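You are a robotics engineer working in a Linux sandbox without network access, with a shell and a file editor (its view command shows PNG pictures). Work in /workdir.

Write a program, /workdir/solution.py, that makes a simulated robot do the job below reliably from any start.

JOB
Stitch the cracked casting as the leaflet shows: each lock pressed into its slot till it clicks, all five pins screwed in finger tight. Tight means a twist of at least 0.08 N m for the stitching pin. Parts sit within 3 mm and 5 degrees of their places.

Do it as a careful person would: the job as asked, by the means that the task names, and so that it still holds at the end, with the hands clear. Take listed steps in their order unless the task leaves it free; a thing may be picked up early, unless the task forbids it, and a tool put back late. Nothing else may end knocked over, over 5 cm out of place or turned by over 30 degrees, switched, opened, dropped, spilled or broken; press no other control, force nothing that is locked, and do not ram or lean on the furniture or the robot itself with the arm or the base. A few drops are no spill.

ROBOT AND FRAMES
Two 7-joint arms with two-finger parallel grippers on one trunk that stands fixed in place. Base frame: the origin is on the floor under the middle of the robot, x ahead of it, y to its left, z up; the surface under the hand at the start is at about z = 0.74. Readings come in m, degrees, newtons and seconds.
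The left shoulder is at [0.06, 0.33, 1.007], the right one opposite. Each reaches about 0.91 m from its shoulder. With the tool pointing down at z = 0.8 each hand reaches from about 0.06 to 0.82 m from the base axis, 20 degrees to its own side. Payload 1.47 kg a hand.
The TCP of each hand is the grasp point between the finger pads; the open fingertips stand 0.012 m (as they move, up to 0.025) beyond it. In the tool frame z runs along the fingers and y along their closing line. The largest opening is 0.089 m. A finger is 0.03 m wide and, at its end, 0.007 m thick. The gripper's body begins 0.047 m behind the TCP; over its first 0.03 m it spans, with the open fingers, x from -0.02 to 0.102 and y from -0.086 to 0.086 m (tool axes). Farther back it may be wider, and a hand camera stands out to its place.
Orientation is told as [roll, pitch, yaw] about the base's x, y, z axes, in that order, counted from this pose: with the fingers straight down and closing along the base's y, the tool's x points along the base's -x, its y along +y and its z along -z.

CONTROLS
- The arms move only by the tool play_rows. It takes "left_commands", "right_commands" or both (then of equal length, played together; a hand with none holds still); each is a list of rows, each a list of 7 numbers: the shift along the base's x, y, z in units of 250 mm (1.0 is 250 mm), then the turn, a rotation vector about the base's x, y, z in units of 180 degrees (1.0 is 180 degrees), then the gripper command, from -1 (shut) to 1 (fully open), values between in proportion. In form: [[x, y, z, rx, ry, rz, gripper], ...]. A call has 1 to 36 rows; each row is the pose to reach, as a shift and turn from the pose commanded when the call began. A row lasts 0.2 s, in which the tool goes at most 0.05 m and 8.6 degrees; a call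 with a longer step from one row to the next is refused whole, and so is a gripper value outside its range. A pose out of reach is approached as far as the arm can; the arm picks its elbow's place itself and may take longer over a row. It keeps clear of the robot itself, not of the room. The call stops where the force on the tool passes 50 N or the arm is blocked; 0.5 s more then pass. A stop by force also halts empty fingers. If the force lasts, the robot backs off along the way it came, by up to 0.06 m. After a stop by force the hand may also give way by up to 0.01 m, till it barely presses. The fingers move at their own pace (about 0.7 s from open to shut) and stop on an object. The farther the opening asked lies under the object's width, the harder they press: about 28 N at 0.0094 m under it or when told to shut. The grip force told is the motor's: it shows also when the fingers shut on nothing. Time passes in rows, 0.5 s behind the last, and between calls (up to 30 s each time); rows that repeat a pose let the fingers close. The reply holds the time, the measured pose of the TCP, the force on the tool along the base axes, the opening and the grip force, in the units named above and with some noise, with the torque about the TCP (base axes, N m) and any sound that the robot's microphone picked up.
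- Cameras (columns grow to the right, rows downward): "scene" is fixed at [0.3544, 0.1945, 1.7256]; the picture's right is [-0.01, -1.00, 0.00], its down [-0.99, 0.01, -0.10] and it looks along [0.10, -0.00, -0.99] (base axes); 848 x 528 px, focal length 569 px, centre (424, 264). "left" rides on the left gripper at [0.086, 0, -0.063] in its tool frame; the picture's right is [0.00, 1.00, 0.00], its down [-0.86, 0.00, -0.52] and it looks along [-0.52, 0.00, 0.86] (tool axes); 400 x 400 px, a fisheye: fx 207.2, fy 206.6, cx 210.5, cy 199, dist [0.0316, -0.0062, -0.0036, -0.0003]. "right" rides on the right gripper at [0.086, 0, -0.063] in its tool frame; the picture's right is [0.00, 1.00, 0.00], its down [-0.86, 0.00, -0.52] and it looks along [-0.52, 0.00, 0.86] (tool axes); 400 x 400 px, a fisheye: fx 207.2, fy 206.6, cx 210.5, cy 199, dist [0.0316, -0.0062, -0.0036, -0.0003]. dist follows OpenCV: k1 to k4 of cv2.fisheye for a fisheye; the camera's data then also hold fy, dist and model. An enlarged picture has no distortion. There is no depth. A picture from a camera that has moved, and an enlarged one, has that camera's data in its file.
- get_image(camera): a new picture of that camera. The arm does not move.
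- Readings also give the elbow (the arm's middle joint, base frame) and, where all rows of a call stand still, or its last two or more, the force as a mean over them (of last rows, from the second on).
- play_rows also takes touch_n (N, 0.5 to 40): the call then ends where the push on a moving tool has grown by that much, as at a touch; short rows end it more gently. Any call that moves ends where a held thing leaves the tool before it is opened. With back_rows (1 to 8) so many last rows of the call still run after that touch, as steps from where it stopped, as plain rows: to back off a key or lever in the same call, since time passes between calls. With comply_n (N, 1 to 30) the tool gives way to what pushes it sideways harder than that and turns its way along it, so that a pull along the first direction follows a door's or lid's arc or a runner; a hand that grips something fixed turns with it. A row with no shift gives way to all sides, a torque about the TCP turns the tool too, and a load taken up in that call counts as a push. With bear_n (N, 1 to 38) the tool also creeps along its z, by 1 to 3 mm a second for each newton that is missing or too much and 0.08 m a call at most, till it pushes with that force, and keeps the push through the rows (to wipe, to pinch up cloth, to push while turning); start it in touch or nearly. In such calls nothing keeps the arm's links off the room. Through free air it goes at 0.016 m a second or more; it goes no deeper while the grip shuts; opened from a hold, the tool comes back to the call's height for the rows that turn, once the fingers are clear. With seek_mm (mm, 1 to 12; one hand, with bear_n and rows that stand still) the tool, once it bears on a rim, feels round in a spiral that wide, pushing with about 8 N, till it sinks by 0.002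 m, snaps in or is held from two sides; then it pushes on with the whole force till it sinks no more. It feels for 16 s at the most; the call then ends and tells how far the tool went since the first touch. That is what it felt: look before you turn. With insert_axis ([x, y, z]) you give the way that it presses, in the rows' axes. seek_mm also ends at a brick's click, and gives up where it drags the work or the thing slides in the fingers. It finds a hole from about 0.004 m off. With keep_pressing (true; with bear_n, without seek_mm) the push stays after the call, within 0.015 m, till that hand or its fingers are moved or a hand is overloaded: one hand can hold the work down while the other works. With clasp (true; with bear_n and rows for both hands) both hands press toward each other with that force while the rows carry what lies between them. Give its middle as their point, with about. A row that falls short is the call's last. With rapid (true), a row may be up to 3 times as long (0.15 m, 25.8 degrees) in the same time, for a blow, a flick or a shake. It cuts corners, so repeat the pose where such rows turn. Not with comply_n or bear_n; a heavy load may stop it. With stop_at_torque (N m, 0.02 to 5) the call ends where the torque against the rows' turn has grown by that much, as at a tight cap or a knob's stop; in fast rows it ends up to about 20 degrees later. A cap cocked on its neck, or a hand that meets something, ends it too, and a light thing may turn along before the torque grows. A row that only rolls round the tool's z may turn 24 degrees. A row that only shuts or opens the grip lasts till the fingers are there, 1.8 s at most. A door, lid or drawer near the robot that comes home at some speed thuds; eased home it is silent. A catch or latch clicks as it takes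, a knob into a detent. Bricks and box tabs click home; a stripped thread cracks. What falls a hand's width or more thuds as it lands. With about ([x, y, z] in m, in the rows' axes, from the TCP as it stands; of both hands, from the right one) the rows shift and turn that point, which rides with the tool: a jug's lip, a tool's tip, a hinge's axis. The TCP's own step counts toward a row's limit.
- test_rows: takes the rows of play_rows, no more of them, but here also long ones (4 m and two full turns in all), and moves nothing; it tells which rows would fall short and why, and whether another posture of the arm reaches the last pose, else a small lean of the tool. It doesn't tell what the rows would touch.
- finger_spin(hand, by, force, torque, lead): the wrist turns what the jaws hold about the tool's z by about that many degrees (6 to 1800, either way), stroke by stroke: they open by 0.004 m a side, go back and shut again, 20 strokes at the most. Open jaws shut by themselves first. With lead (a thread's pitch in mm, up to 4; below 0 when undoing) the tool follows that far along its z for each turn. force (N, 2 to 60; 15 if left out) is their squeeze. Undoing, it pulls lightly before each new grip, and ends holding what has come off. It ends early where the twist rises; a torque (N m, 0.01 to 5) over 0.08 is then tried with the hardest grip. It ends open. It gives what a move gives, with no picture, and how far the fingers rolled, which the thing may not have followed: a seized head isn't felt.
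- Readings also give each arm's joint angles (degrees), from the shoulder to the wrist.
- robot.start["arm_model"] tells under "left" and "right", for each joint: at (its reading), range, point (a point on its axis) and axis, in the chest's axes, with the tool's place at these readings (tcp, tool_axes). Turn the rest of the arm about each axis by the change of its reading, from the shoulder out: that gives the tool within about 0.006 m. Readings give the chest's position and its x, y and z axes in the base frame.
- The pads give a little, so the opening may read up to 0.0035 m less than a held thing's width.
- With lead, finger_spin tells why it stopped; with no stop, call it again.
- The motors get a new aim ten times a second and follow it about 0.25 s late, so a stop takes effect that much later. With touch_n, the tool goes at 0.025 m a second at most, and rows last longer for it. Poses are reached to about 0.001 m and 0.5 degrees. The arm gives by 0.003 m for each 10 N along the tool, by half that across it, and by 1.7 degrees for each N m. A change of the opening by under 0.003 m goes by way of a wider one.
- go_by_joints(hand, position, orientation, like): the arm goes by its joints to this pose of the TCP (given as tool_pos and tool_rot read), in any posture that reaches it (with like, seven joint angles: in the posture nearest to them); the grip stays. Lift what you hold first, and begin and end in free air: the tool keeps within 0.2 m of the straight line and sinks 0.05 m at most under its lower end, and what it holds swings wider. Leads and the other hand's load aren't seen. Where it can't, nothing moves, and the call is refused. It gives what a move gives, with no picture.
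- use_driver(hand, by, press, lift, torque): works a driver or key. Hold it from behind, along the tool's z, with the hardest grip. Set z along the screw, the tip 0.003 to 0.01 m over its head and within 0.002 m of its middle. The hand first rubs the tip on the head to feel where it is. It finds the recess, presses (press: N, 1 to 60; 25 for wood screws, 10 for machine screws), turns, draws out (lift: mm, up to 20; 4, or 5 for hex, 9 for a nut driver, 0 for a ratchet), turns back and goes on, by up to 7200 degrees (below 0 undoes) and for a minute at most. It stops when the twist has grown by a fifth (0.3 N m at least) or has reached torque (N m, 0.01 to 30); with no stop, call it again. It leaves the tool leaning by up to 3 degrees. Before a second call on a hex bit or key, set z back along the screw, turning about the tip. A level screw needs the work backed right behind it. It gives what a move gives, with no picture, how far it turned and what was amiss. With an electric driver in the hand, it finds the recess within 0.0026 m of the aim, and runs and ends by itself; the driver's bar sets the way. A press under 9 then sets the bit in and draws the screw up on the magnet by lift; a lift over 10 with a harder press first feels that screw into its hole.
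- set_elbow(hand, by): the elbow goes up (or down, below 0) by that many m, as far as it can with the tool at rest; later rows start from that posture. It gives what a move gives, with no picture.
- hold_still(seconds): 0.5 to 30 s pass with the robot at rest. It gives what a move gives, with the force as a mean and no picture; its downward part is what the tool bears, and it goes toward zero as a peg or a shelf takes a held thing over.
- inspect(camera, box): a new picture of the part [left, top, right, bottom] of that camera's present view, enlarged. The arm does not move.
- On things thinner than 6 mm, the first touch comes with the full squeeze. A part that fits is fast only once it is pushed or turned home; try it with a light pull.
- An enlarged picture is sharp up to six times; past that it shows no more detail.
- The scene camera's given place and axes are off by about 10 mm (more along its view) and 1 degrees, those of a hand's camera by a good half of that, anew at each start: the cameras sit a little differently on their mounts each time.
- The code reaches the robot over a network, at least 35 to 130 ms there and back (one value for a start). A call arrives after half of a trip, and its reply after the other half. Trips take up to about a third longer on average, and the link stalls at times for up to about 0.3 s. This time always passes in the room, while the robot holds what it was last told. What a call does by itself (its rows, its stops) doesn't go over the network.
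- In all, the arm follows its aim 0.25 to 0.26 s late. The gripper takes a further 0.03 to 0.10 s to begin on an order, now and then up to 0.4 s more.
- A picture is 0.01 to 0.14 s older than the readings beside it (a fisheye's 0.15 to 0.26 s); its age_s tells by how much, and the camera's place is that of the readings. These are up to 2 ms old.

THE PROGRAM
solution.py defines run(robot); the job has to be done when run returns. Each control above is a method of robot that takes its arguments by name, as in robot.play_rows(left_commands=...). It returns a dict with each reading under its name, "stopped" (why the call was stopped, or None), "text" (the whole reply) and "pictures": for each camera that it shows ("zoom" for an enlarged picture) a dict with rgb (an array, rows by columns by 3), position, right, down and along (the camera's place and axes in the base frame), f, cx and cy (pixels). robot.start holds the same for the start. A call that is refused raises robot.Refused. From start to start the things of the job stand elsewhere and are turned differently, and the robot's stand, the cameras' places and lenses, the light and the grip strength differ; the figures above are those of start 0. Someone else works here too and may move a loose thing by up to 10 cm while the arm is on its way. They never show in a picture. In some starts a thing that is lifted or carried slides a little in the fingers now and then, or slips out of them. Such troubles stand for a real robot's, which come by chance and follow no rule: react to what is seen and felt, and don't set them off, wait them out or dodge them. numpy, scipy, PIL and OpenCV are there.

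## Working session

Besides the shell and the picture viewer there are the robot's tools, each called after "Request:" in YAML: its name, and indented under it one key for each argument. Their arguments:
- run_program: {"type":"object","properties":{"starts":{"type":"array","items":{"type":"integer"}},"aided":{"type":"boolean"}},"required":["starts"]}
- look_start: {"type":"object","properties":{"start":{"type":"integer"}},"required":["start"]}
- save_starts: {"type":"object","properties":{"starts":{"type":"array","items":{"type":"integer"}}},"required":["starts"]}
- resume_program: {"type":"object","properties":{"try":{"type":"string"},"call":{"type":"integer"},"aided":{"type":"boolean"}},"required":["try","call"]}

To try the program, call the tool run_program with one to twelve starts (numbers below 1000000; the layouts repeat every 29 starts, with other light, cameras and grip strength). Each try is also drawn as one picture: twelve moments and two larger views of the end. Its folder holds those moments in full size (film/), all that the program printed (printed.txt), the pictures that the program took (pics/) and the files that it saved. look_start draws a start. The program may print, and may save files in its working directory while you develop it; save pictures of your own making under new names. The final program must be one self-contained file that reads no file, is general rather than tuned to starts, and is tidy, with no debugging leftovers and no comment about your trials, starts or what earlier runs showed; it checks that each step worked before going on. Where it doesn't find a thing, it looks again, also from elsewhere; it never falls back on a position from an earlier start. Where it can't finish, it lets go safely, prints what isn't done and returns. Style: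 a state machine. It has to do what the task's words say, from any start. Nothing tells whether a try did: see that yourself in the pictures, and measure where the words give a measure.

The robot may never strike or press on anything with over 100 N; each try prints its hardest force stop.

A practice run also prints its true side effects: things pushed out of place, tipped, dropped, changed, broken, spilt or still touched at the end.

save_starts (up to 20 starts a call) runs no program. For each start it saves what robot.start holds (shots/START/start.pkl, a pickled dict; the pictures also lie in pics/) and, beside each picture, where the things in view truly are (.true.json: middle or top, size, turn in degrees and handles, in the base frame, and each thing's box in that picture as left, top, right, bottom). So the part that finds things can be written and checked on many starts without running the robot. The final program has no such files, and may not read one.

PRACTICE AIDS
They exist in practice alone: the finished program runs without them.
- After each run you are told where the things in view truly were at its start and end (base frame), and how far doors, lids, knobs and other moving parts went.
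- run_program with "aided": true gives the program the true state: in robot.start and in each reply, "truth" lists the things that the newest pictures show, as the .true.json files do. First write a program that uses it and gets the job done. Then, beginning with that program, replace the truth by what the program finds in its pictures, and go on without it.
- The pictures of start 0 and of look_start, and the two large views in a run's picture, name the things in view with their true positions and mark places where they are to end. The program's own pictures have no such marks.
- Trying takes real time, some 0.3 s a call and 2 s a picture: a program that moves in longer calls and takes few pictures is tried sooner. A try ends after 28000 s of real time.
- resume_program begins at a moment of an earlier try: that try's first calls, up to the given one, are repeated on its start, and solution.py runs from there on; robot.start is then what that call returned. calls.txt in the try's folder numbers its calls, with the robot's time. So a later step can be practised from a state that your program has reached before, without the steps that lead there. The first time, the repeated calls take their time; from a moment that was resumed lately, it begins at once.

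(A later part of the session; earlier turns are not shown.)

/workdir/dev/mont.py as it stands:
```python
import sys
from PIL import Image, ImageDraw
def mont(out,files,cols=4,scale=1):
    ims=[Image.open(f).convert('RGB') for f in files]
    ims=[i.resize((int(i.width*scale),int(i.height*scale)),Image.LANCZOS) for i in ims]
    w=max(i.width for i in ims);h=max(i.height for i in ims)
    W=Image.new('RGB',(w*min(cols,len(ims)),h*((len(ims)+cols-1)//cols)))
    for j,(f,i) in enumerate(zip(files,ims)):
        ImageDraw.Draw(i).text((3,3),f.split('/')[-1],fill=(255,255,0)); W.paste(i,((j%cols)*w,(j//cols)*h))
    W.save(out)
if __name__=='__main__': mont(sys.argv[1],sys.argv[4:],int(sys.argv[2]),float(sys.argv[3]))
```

```bash
cd /workdir; cat runs/010_start0/log.txt | cut -c1-700 | grep -v '^left_\|^right_\|^chest'; python3 dev/mont.py v/m.png 3 1 runs/010_start0/s*_{front,side}*.png
```

```text
[[0, 0, 0, 0, 0, 0.5, 1]] {'stopped': None, 'text': "left hand would fall short: row 1 (row 1: the arm would meet the robot's body; short by 0.0 m and 12.0 degrees; another posture of the arm reaches the last pose)", 'left hand would fall short': "row 1 (row 1: the arm would meet the robot's body; short by 0.0 m and 12.0 degrees; another posture of the arm reaches the last pose)", 'truth': [{'name': 'medium stitching lock', 'centre': [0.514, 0.322, 0.748], 'size': [0.01, 0.054, 0.016], 'yaw': -88.0, 'tilt': 0, 'foot_top_z': [0.74, 0.756]}, {'name': 'long stitching lock', 'centre': [0.621, 0.454, 0.748], 'size': [0.01, 0.076, 0.016], 'yaw': 42.0, 'tilt': 0, 'foot_top_z': [0.74, 0.756]}, {'nam
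[[0, 0, 0, 0, 0, -0.5, 1], [0, 0, 0, 0, 0, -1, 1]] {'stopped': None, 'text': 'every row is in reach', 'every row is in reach': '', 'truth': [{'name': 'medium stitching lock', 'centre': [0.514, 0.322, 0.748], 'size': [0.01, 0.054, 0.016], 'yaw': -88.0, 'tilt': 0, 'foot_top_z': [0.74, 0.756]}, {'name': 'long stitching lock', 'centre': [0.621, 0.454, 0.748], 'size': [0.01, 0.076, 0.016], 'yaw': 42.0, 'tilt': 0, 'foot_top_z': [0.74, 0.756]}, {'name': 'long stitching lock', 'centre': [0.416, 0.403, 0.748], 'size': [0.01, 0.076, 0.016], 'yaw': 177.0, 'tilt': 0, 'foot_top_z': [0.74, 0.756]}, {'name': 'medium stitching lock', 'centre': [0.442, 0.308, 0.748], 'size': [0.01, 0.054, 0.016], 'yaw': 174.
[[0, 0, 0, 0, 0, -1.5, 1]] {'stopped': None, 'text': 'every row is in reach', 'every row is in reach': '', 'truth': [{'name': 'medium stitching lock', 'centre': [0.514, 0.322, 0.748], 'size': [0.01, 0.054, 0.016], 'yaw': -88.0, 'tilt': 0, 'foot_top_z': [0.74, 0.756]}, {'name': 'long stitching lock', 'centre': [0.621, 0.454, 0.748], 'size': [0.01, 0.076, 0.016], 'yaw': 42.0, 'tilt': 0, 'foot_top_z': [0.74, 0.756]}, {'name': 'long stitching lock', 'centre': [0.416, 0.403, 0.748], 'size': [0.01, 0.076, 0.016], 'yaw': 177.0, 'tilt': 0, 'foot_top_z': [0.74, 0.756]}, {'name': 'medium stitching lock', 'centre': [0.442, 0.308, 0.748], 'size': [0.01, 0.054, 0.016], 'yaw': 174.0, 'tilt': 0, 'foot_top_
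[[0.5, 0, -0.5, 0, 0, -0.5, 1], [2, 0, -1, 0, 0, -0.5, 1]] {'stopped': None, 'text': 'left hand would fall short: row 2 (row 2: the arm is stretched; short by 0.207 m and 0.0 degrees; no clear posture reaches the last pose from here)', 'left hand would fall short': 'row 2 (row 2: the arm is stretched; short by 0.207 m and 0.0 degrees; no clear posture reaches the last pose from here)', 'truth': [{'name': 'medium stitching lock', 'centre': [0.514, 0.322, 0.748], 'size': [0.01, 0.054, 0.016], 'yaw': -88.0, 'tilt': 0, 'foot_top_z': [0.74, 0.756]}, {'name': 'long stitching lock', 'centre': [0.621, 0.454, 0.748], 'size': [0.01, 0.076, 0.016], 'yaw': 42.0, 'tilt': 0, 'foot_top_z': [0.74, 0.756]}, 
[[-0.9, -1.5, -0.5, 0, 0, -0.5, 1]] {'stopped': None, 'text': 'every row is in reach', 'every row is in reach': '', 'truth': [{'name': 'medium stitching lock', 'centre': [0.514, 0.322, 0.748], 'size': [0.01, 0.054, 0.016], 'yaw': -88.0, 'tilt': 0, 'foot_top_z': [0.74, 0.756]}, {'name': 'long stitching lock', 'centre': [0.621, 0.454, 0.748], 'size': [0.01, 0.076, 0.016], 'yaw': 42.0, 'tilt': 0, 'foot_top_z': [0.74, 0.756]}, {'name': 'long stitching lock', 'centre': [0.416, 0.403, 0.748], 'size': [0.01, 0.076, 0.016], 'yaw': 177.0, 'tilt': 0, 'foot_top_z': [0.74, 0.756]}, {'name': 'medium stitching lock', 'centre': [0.442, 0.308, 0.748], 'size': [0.01, 0.054, 0.016], 'yaw': 174.0, 'tilt': 0, '
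A 11.6 [0.5819, 0.2165, 0.8648] [-0.1, -0.1, -90.0] [-28.6, 25.7, 45.6, 109.6, -22.3, 54.0, 117.5] [0.2197, 0.3743, 1.2542]
  pic [0.5825 0.3022 0.9281] 0.226
  B 13.0 [0.5813, 0.2167, 0.8652] [0.0, -0.1, -89.9] [-28.8, 25.4, 45.7, 109.9, -22.2, 53.9, 117.6]
  pic [0.582  0.3029 0.9284] 0.243
  B 14.4 [0.5812, 0.2166, 0.8651] [0.0, -0.1, -89.9] [-28.8, 25.5, 45.7, 109.9, -22.2, 53.9, 117.6]
  pic [0.582  0.3029 0.9284] 0.23
A 17.6 [0.5814, 0.2299, 0.866] [0.1, 0.1, -179.8] [-42.7, 33.3, 61.5, 109.5, -34.5, 58.2, 34.4] [0.2239, 0.4186, 1.2365]
  pic [0.6682 0.2298 0.9294] 0.224
  B 19.1 [0.5813, 0.2298, 0.8659] [0.0, 0.1, -179.9] [-42.7, 33.2, 61.5, 109.5, -34.5, 58.2, 34.4]
  pic [0.6681 0.2297 0.9295] 0.221
  B 20.5 [0.5813, 0.2298, 0.8659] [0.1, 0.1, -179.9] [-42.7, 33.2, 61.5, 109.5, -34.5, 58.2, 34.4]
  pic [0.6681 0.2297 0.9295] 0.252
A 22.7 [0.582, 0.1108, 0.8678] [0.0, 0.1, -179.9] [-24.6, 39.2, 58.6, 100.0, -37.4, 62.6, 46.7] [0.2667, 0.3763, 1.2184]
  pic [0.669  0.111  0.9313] 0.249
  B 24.1 [0.5819, 0.1107, 0.8678] [0.0, 0.1, -179.9] [-24.6, 39.2, 58.6, 100.0, -37.4, 62.6, 46.7]
  pic [0.669  0.1109 0.9313] 0.229
  B 25.5 [0.5819, 0.1107, 0.8678] [0.1, 0.1, -179.9] [-24.6, 39.2, 58.6, 100.0, -37.4, 62.6, 46.7]
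  pic [0.669  0.1109 0.9313] 0.233
A 27.7 [0.5476, 0.1689, 0.8601] [-0.1, 20.1, 179.8] [-43.4, 17.2, 62.6, 131.4, -47.1, 28.4, 55.1] [0.171, 0.37, 1.2783]
  pic [0.6077 0.1687 0.9493] 0.22
  B 29.1 [0.5476, 0.1689, 0.8602] [-0.1, 20.1, 179.8] [-43.4, 17.2, 62.6, 131.3, -47.1, 28.4, 55.0]
  pic [0.6077 0.1687 0.9494] 0.22
  B 30.5 [0.5476, 0.169, 0.8602] [-0.1, 20.1, 179.8] [-43.4, 17.2, 62.6, 131.3, -47.1, 28.4, 55.0]
  pic [0.6077 0.1687 0.9494] 0.241
A 34.6 [0.5819, 0.12, 0.8654] [-0.1, 0.2, 90.0] [-32.5, 48.7, 70.7, 99.9, -49.3, 68.7, -37.7] [0.2818, 0.4124, 1.1846]
  pic [0.5826 0.0339 0.9293] 0.238
  B 35.9 [0.582, 0.12, 0.8655] [-0.1, 0.2, 90.0] [-32.4, 48.7, 70.7, 99.9, -49.3, 68.8, -37.7]
  pic [0.5827 0.0338 0.9293] 0.232
  B 37.3 [0.582, 0.12, 0.8655] [-0.1, 0.2, 90.0] [-32.4, 48.7, 70.7, 99.9, -49.3, 68.8, -37.7]
  pic [0.5827 0.0338 0.9293] 0.232
A 40.6 [0.608, 0.1701, 0.8624] [-0.1, -15.1, -179.9] [-19.0, 49.0, 51.3, 78.7, -30.0, 83.0, 33.4] [0.303, 0.3692, 1.1757]
  pic [0.7087 0.1702 0.9012] 0.236
  B 42.0 [0.6082, 0.1702, 0.8625] [0.0, -15.0, 180.0] [-19.0, 49.0, 51.3, 78.7, -30.0, 83.0, 33.3]
  pic [0.7086 0.17   0.9014] 0.227
  B 43.3 [0.6082, 0.1703, 0.8625] [0.0, -15.0, 180.0] [-19.0, 49.0, 51.3, 78.7, -30.0, 83.0, 33.3]
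  pic [0.7086 0.17   0.9014] 0.244
t: 46.4
left hand out of reach, approached as far as the arm can: row 1
t: 50.4
left joints allow a turn about the tool's z of: [320.0, -190.0]
t: 64.2
left joints allow a turn about the tool's z of: [230.0, -280.0]
```

View /workdir/v/m.png

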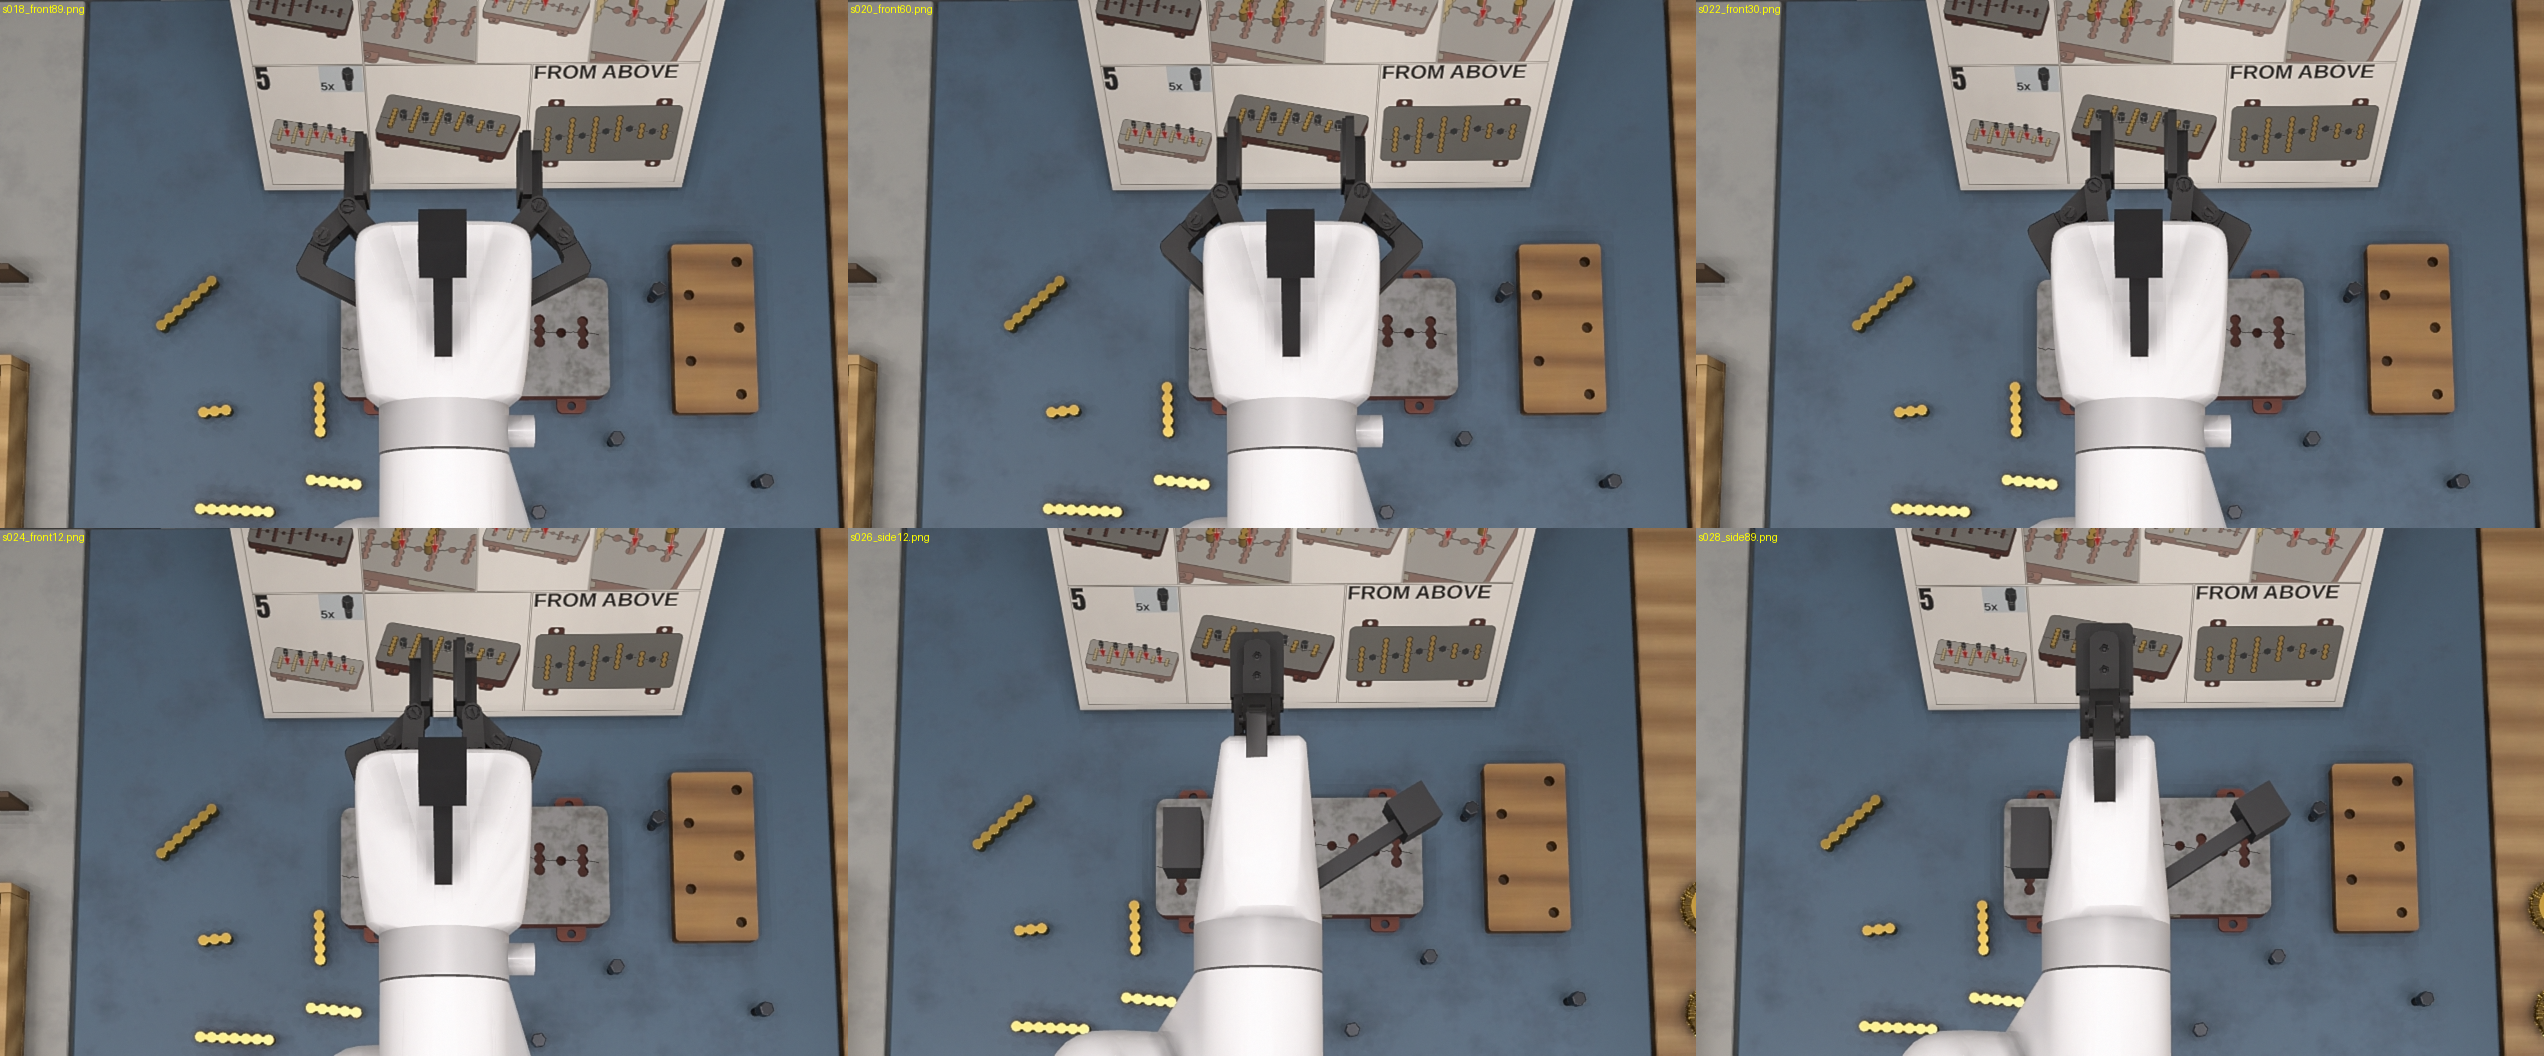

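```bash
cd /workdir; cat runs/008_start0/printed.txt | cut -c1-220 | head -70; python3 - <<'E'
import pickle,numpy as np
for s in range(29):
    p=pickle.load(open(f'/workdir/shots/{s}/start.pkl','rb'))
    print(s,p['left_tool_pos'],p['left_tool_rot'],p['left_joint angles'][6],p['right_tool_pos'],p['right_tool_rot'],p['right_joint angles'][6],p['chest position'])
print(p['arm_model']['right'])
E
```

```text
move 2.2 [0.402, -0.3525, 1.0491] [0.2, 0.0, 0.1] F [-0.7, 0.3, -0.2] Mz 0.02 w 0.089 j7 -175.5 []
move 5.4 [0.4318, 0.2829, 0.9708] [0.1, 0.0, -100.5] F [-0.3, -0.5, -0.5] Mz -0.03 w 0.0296 j7 76.6 []
move 8.7 [0.4105, 0.1084, 0.8503] [-0.1, 0.0, 159.2] F [-0.3, 0.5, -0.7] Mz 0.01 w 0.0296 j7 11.6 []
[-5.3, -0.1, 37.6, 138.2, -0.1, 41.9, 11.6]
move 9.9 [0.4098, 0.1105, 0.7906] [-0.1, -0.1, 159.2] F [-0.5, -0.2, 0.1] Mz 0.01 w 0.0296 j7 19.4 []
fine 10.9 [0.4116, 0.1117, 0.7927] [-0.1, 0.0, 159.2] F [0.0, -0.7, 0.4] Mz 0.02 w 0.0296 j7 19.0 []
fine 11.9 [0.4105, 0.1105, 0.7926] [-0.1, 0.0, 159.2] F [-0.2, 0.1, 0.9] Mz 0.0 w 0.0296 j7 19.1 []
fine 12.9 [0.4117, 0.1116, 0.7918] [-0.1, 0.0, 159.2] F [0.3, -0.1, -0.5] Mz -0.02 w 0.0296 j7 19.1 []
close 13.9 [0.4117, 0.1116, 0.7918] [-0.1, 0.0, 159.2] F [-0.9, -1.0, 0.1] Mz 0.0 w 0.0131 j7 19.1 []
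move 14.9 [0.4124, 0.1097, 0.852] [-0.1, 0.0, 159.2] F [-0.6, 0.5, -0.9] Mz -0.01 w 0.0131 j7 11.3 []
move 18.0 [0.4951, 0.1613, 0.8497] [0.0, 0.0, 69.5] F [0.0, 0.7, -0.7] Mz 0.02 w 0.0131 j7 -81.4 []
move 21.0 [0.5799, 0.2114, 0.8504] [-0.1, -0.1, -19.9] F [0.2, 0.4, -1.1] Mz 0.0 w 0.0131 j7 -169.5 []
[-30.1, 28.0, 47.7, 110.6, -25.8, 52.5, -169.5]
move 22.2 [0.5788, 0.2103, 0.823] [-0.1, -0.1, -19.8] F [0.0, -0.5, -0.8] Mz -0.03 w 0.0131 j7 -167.5 []
step0+1 23.1 [0.5788, 0.2115, 0.8231] [-0.1, -0.1, -19.8] F [0.1, 0.1, -0.1] Mz 0.03 w 0.0131 j7 -167.6 []
step0+1 23.9 [0.5787, 0.2114, 0.8231] [-0.1, -0.1, -19.8] F [-0.3, -0.3, -0.1] Mz 0.0 w 0.0131 j7 -167.6 []
step0+1 24.7 [0.58, 0.2114, 0.8231] [-0.1, -0.1, -19.8] F [-0.5, -0.1, -1.0] Mz 0.02 w 0.0131 j7 -167.6 []
step0+1 25.5 [0.58, 0.2115, 0.8232] [-0.1, -0.1, -19.8] F [0.5, 0.0, -0.4] Mz 0.01 w 0.0131 j7 -167.6 []
step0-1 26.3 [0.58, 0.2115, 0.8232] [-0.1, -0.1, -19.8] F [-0.5, -0.2, 0.1] Mz -0.02 w 0.0131 j7 -167.6 []
step0-1 27.1 [0.5799, 0.2125, 0.8229] [-0.1, -0.1, -19.8] F [-0.3, 0.6, 0.7] Mz 0.0 w 0.0131 j7 -167.7 []
step0-1 27.9 [0.5787, 0.2128, 0.8231] [-0.1, -0.1, -19.8] F [-0.5, 0.2, -0.1] Mz -0.02 w 0.0131 j7 -167.7 []
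step0-1 28.7 [0.5787, 0.2127, 0.8231] [-0.1, -0.1, -19.8] F [-0.6, 1.0, -0.4] Mz 0.0 w 0.0131 j7 -167.7 []
step0-1 29.5 [0.5786, 0.2127, 0.8231] [-0.1, -0.1, -19.8] F [-0.3, -0.3, -0.5] Mz -0.01 w 0.0131 j7 -167.7 []
step0-1 30.3 [0.5786, 0.2127, 0.8231] [-0.1, -0.1, -19.8] F [0.4, -0.2, -0.6] Mz 0.01 w 0.0127 j7 -167.7 []
step0+1 31.1 [0.5786, 0.2127, 0.8231] [-0.1, -0.1, -19.8] F [-0.7, 0.4, 0.3] Mz 0.0 w 0.0127 j7 -167.7 []
step0+1 32.0 [0.5786, 0.2127, 0.8231] [-0.1, -0.1, -19.8] F [-0.3, 0.1, -0.1] Mz -0.03 w 0.0127 j7 -167.7 []
step1+1 32.8 [0.5786, 0.2127, 0.8231] [-0.1, -0.1, -19.8] F [-0.5, 0.1, 0.1] Mz 0.02 w 0.0127 j7 -167.7 []
step1+1 33.6 [0.5787, 0.2127, 0.8231] [-0.1, -0.1, -19.8] F [0.7, 0.7, -0.7] Mz -0.04 w 0.0127 j7 -167.7 []
step1+1 34.4 [0.5796, 0.2138, 0.8227] [-0.1, -0.1, -19.8] F [-0.3, -1.3, 0.3] Mz 0.03 w 0.0127 j7 -167.8 []
step1+1 35.2 [0.5796, 0.2137, 0.8228] [-0.1, -0.1, -19.8] F [-0.6, 0.4, -1.3] Mz 0.0 w 0.0127 j7 -167.8 []
step1-1 36.0 [0.5793, 0.2126, 0.8237] [-0.1, -0.1, -19.8] F [0.5, 0.4, -1.2] Mz 0.01 w 0.0127 j7 -167.8 []
step1-1 36.8 [0.5793, 0.2127, 0.8235] [-0.1, -0.1, -19.8] F [0.0, -0.5, -0.7] Mz -0.01 w 0.0127 j7 -167.8 []
step1-1 37.6 [0.5793, 0.2127, 0.8235] [-0.1, -0.1, -19.8] F [-0.7, 0.5, 0.4] Mz -0.02 w 0.0127 j7 -167.8 []
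step1-1 38.4 [0.5793, 0.2127, 0.8235] [-0.1, -0.1, -19.8] F [0.2, -0.2, -0.5] Mz -0.01 w 0.0127 j7 -167.8 []
step1-1 39.2 [0.5792, 0.2115, 0.8234] [-0.1, -0.1, -19.8] F [0.6, 0.3, 0.8] Mz -0.01 w 0.0127 j7 -167.6 []
step1-1 40.0 [0.5793, 0.2116, 0.8234] [-0.1, -0.1, -19.8] F [0.6, -1.2, 0.9] Mz -0.01 w 0.0127 j7 -167.6 []
step1+1 40.9 [0.5793, 0.2116, 0.8234] [-0.1, -0.1, -19.8] F [-0.1, 0.3, -0.3] Mz 0.01 w 0.0127 j7 -167.6 []
step1+1 41.7 [0.5793, 0.2116, 0.8234] [-0.1, -0.1, -19.8] F [0.1, -0.6, -1.1] Mz -0.01 w 0.0127 j7 -167.6 []
fine 42.7 [0.5778, 0.2124, 0.8232] [-0.1, -0.1, -19.8] F [-0.8, 0.5, 0.4] Mz -0.01 w 0.0127 j7 -167.7 []
fine 43.7 [0.5785, 0.2122, 0.8226] [-0.1, -0.1, -19.8] F [-0.1, -0.5, 0.3] Mz -0.03 w 0.0127 j7 -167.6 []
fine 44.7 [0.5773, 0.2113, 0.8228] [-0.1, -0.1, -19.8] F [-0.5, -0.3, 0.0] Mz -0.01 w 0.0127 j7 -167.6 []
touch 48.9 [0.5774, 0.2122, 0.813] [-0.1, -0.1, -19.8] F [-0.6, -0.2, 1.2] Mz 0.04 w 0.0127 j7 -167.0 ['stopped in row 17 (left hand): the force on the tool changed by as much as was a']
   TRUE [0.578, 0.212, 0.78] -170.0 0 [0.761, 0.8]
bear 50.9 [0.5775, 0.2122, 0.813] [-0.1, -0.1, -19.9] F [-2.5, -0.1, 4.5] Mz 0.01 w 0.0127 j7 -167.1 []
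   TRUE [0.578, 0.212, 0.78] -170.0 0 [0.761, 0.8]
turn 52.7 [0.5775, 0.2126, 0.8129] [0.1, 0.2, -52.4] F [0.2, 1.2, 4.6] Mz -0.02 w 0.0127 j7 -175.1 ['left hand out of reach, approached as far as the arm can: row 2 (row 2: joint 7 at its end (1 is at the shoulder); shor
   TRUE [0.578, 0.212, 0.78] 158.0 0 [0.761, 0.8]
open 54.4 [0.5775, 0.2126, 0.8129] [0.1, 0.2, -52.4] F [0.4, 1.2, 0.3] Mz -0.01 w 0.0238 j7 -175.1 []
back 57.8 [0.5775, 0.2131, 0.8104] [-0.1, -0.1, -112.4] F [0.4, 0.6, -0.3] Mz -0.03 w 0.0238 j7 123.4 []
close 59.0 [0.5781, 0.2128, 0.8106] [0.1, -0.1, -112.4] F [2.6, -1.1, -0.6] Mz -0.01 w 0.0128 j7 123.4 []
turn 62.4 [0.5774, 0.2125, 0.8092] [0.0, 0.1, -52.7] F [-0.1, -0.8, 0.0] Mz 0.0 w 0.0133 j7 -175.5 []
   TRUE [0.578, 0.212, 0.779] -142.0 0 [0.76, 0.799]
open 63.7 [0.5777, 0.2125, 0.8106] [0.0, 0.1, -52.7] F [-0.4, -0.2, -0.2] Mz 0.0 w 0.0244 j7 -175.5 []
back 67.1 [0.5773, 0.2135, 0.8102] [0.0, -0.1, -112.5] F [-0.5, 0.7, 0.2] Mz 0.0 w 0.0244 j7 123.5 []
close 68.1 [0.5782, 0.2127, 0.8096] [0.2, -0.1, -112.4] F [2.5, -1.2, 0.6] Mz -0.01 w 0.013 j7 123.6 []
turn 71.5 [0.5774, 0.2127, 0.8083] [-0.2, -0.1, -52.9] F [0.4, -2.4, 0.4] Mz -0.03 w 0.013 j7 -175.7 []
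open 72.7 [0.5776, 0.2133, 0.8084] [-0.2, -0.1, -52.4] F [0.1, -0.3, -0.3] Mz -0.01 w 0.0242 j7 -175.3 []
back 76.3 [0.5775, 0.2135, 0.8091] [-0.1, -0.1, -112.4] F [1.1, 0.5, -0.1] Mz 0.01 w 0.0242 j7 123.9 []
close 77.3 [0.5782, 0.213, 0.8088] [0.1, -0.1, -112.4] F [3.0, -0.5, -1.0] Mz -0.01 w 0.0128 j7 124.0 []
turn 80.7 [0.5773, 0.2127, 0.8077] [-0.2, -0.1, -52.8] F [1.5, -2.8, 0.6] Mz -0.01 w 0.0128 j7 -175.6 []
open 81.7 [0.5773, 0.2135, 0.8075] [-0.2, -0.1, -52.8] F [-0.6, 0.2, -1.1] Mz 0.04 w 0.0236 j7 -175.7 []
back 85.1 [0.5775, 0.2132, 0.8077] [-0.1, -0.1, -112.5] F [0.3, 0.2, -1.1] Mz 0.03 w 0.0236 j7 123.9 []
close 86.3 [0.5783, 0.2131, 0.8078] [0.1, -0.1, -112.6] F [2.5, -1.8, -0.8] Mz 0.02 w 0.013 j7 123.8 []
turn 89.7 [0.577, 0.2126, 0.8064] [-0.2, -0.1, -52.8] F [0.5, -3.0, -1.1] Mz -0.01 w 0.013 j7 -175.6 []
open 90.7 [0.5775, 0.2136, 0.8062] [-0.2, 0.0, -52.6] F [0.2, -0.2, 0.1] Mz -0.04 w 0.0239 j7 -175.5 []
back 94.1 [0.5777, 0.2131, 0.8061] [-0.1, -0.1, -112.4] F [-0.8, 0.3, 0.8] Mz 0.01 w 0.0239 j7 124.0 []
close 95.3 [0.5782, 0.2129, 0.8062] [0.0, -0.1, -112.5] F [2.4, -0.9, -0.2] Mz 0.01 w 0.0127 j7 123.9 []
turn 98.8 [0.5771, 0.213, 0.8049] [-0.2, -0.2, -52.7] F [0.9, -0.6, 0.3] Mz 0.02 w 0.0127 j7 -175.5 []
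open 99.9 [0.5771, 0.213, 0.805] [-0.1, -0.2, -52.7] F [-0.1, 0.8, 0.3] Mz 0.05 w 0.024 j7 -175.5 []
back 103.3 [0.5775, 0.2135, 0.805] [0.0, 0.0, -112.2] F [-0.6, -0.5, 1.5] Mz 0.01 w 0.024 j7 124.4 []
0 [0.4524, 0.4566, 1.0923] [0.0, 0.0, 0.0] 155.0 [0.4627, 0.0016, 1.0295] [0.0, 0.0, 0.0] -139.3 [0.0001, -0.0001, 1.007]
1 [0.3276, 0.3834, 1.0095] [0.0, 0.0, 0.0] 140.8 [0.3905, 0.0311, 1.0837] [0.0, 0.0, 0.0] -132.3 [-0.0, -0.0002, 1.0069]
2 [0.4235, 0.4791, 1.069] [0.0, 0.0, 0.0] 145.5 [0.4627, -0.0018, 0.9878] [0.0, 0.0, 0.0] -139.9 [-0.0001, -0.0, 1.007]
3 [0.4463, 0.1227, 1.0141] [0.0, 0.0, 0.0] -150.4 [0.4361, -0.1549, 1.0019] [0.0, 0.0, 0.0] -141.0 [-0.0001, 0.0001, 1.007]
4 [0.3874, 0.253, 1.0574] [0.0, 0.0, 0.0] -138.1 [0.4612, -0.0378, 1.0119] [0.0, 0.0, 0.0] -143.3 [-0.0001, -0.0001, 1.0071]
5 [0.4012, 0.2311, 1.0698] [0.0, 0.0, 0.0] -157.1 [0.4827, -0.6267, 1.0418] [0.0, 0.0, 0.0] 141.8 [0.0001, 0.0001, 1.007]
6 [0.4286, 0.1746, 1.0145] [0.1, -0.2, 0.1] -143.2 [0.4517, -0.1015, 1.0295] [0.0, 0.0, 0.0] -149.7 [0.0, 0.0, 1.0071]
7 [0.4258, 0.3221, 1.0324] [0.0, 0.0, 0.0] 161.4 [0.4495, -0.1104, 1.0241] [0.0, 0.0, 0.0] -150.6 [-0.0, 0.0, 1.0069]
8 [0.4571, 0.4341, 1.0817] [0.0, 0.0, 0.0] 155.1 [0.4623, -0.0218, 1.0573] [0.0, 0.0, 0.0] -141.6 [-0.0001, -0.0, 1.007]
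9 [0.4765, 0.3875, 1.0775] [0.0, 0.0, 0.0] 151.2 [0.39, -0.0357, 1.0689] [0.0, 0.0, 0.1] -138.7 [0.0, 0.0001, 1.007]
10 [0.4451, 0.333, 1.0617] [-0.1, -0.1, 0.0] 161.8 [0.4952, -0.0745, 1.0919] [0.0, 0.0, 0.0] -148.0 [-0.0001, 0.0001, 1.007]
11 [0.4786, 0.3445, 1.0359] [0.0, 0.0, 0.0] 165.0 [0.4507, -0.1042, 1.0496] [0.0, 0.0, 0.0] -150.0 [-0.0001, -0.0001, 1.0069]
12 [0.3841, 0.2579, 1.0753] [0.0, -0.1, 0.0] -133.8 [0.4482, -0.1153, 1.0102] [0.0, 0.0, 0.0] -150.4 [0.0001, -0.0001, 1.0069]
13 [0.4685, 0.4159, 1.0917] [0.0, 0.0, 0.0] 151.0 [0.4617, -0.0322, 0.995] [0.0, 0.0, 0.0] -142.3 [-0.0001, 0.0001, 1.0071]
14 [0.4048, 0.2247, 1.0507] [0.0, -0.1, 0.0] -135.3 [0.3814, -0.5689, 1.0601] [0.0, 0.0, 0.0] 141.1 [-0.0001, -0.0001, 1.0068]
15 [0.372, 0.2751, 1.0706] [0.0, 0.0, 0.0] -133.9 [0.4604, -0.0474, 1.0336] [0.0, 0.0, 0.0] -144.7 [-0.0, 0.0, 1.0069]
16 [0.4105, 0.3801, 1.0677] [0.0, 0.0, 0.0] 161.2 [0.4616, -0.034, 1.0017] [0.0, 0.0, 0.0] -143.1 [-0.0, -0.0001, 1.007]
17 [0.4617, 0.4444, 0.9854] [0.0, 0.0, 0.0] 152.1 [0.4628, 0.0049, 1.0547] [0.0, 0.0, 0.0] -139.1 [-0.0, 0.0001, 1.0069]
18 [0.4167, 0.5015, 1.0426] [0.0, -0.2, 0.0] 141.9 [0.4628, -0.0029, 1.0779] [0.0, 0.0, 0.0] -139.6 [-0.0001, 0.0, 1.007]
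19 [0.381, 0.5152, 1.0665] [0.0, 0.0, 0.0] 141.1 [0.4615, 0.0342, 1.0265] [0.0, 0.0, 0.0] -136.6 [-0.0001, 0.0, 1.0071]
20 [0.3699, 0.279, 1.0781] [0.0, 0.0, 0.1] -142.9 [0.5209, -0.1012, 0.9869] [0.0, 0.0, 0.0] -150.9 [-0.0001, 0.0002, 1.0069]
21 [0.3577, 0.2934, 1.0926] [0.0, 0.0, 0.1] -148.0 [0.4572, -0.0714, 0.9994] [0.0, 0.0, 0.0] -147.0 [-0.0, 0.0001, 1.0069]
22 [0.4642, 0.2656, 1.0341] [0.0, 0.0, 0.1] -152.9 [0.4488, -0.113, 1.0081] [0.0, 0.0, 0.0] -150.6 [-0.0, -0.0001, 1.0069]
23 [0.3884, 0.3031, 1.0507] [0.0, 0.0, 0.0] -158.0 [0.5048, -0.0003, 1.0488] [0.0, 0.0, 0.0] -140.5 [-0.0003, 0.0001, 1.0069]
24 [0.37, 0.4069, 1.0925] [0.0, 0.0, 0.0] 154.8 [0.4609, -0.0409, 1.0112] [0.0, 0.0, 0.0] -143.9 [0.0001, 0.0001, 1.0071]
25 [0.4158, 0.3019, 1.0183] [0.0, 0.0, 0.0] -167.3 [0.4478, -0.1175, 1.0005] [0.0, 0.0, 0.0] -150.5 [-0.0, 0.0001, 1.0071]
26 [0.5196, 0.3733, 1.0083] [0.0, 0.0, 0.0] -157.2 [0.4008, -0.5406, 1.0588] [0.0, 0.0, 0.0] 144.5 [0.0001, 0.0001, 1.007]
27 [0.4345, 0.2475, 1.0494] [0.0, 0.0, 0.0] -148.8 [0.4388, -0.1471, 1.05] [0.0, 0.0, 0.0] -141.6 [-0.0001, 0.0, 1.007]
28 [0.4384, 0.2518, 1.088] [0.0, 0.0, 0.0] -153.2 [0.3794, -0.0975, 1.0739] [0.0, 0.0, 0.0] -140.7 [0.0002, 0.0, 1.007]
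{'at': [50.27, -16.71, -12.08, 116.1, -3.5, 80.28, -140.72], 'range': [[-175.0, 175.0], [-116.0, 118.0], [-175.0, 175.0], [-3.0, 181.0], [-175.0, 175.0], [-95.0, 178.0], [-175.0, 175.0]], 'point': [[0.06, -0.33, 0.0], [0.06, -0.33, 0.0], [0.0061, -0.3948, 0.2806], [0.046, -0.364, 0.2954], [0.3204, -0.1457, 0.3138], [0.3204, -0.1457, 0.3138], [0.3793, -0.0976, 0.2168]], 'axis': [[0.0, 0.0, 1.0], [-0.769, 0.6392, 0.0], [-0.1838, -0.2212, 0.9578], [-0.624, 0.7791, 0.0602], [0.7629, 0.624, -0.1689], [-0.6331, 0.7741, 0.0], [0.0, 0.0, -1.0]], 'slides': [False, False, False, False, False, False, False], 'tcp': [0.3793, -0.0976, 0.067], 'tool_axes': [[-1.0, -0.0001, 0.0], [-0.0001, 1.0, 0.0], [0.0, 0.0, -1.0]]}
```

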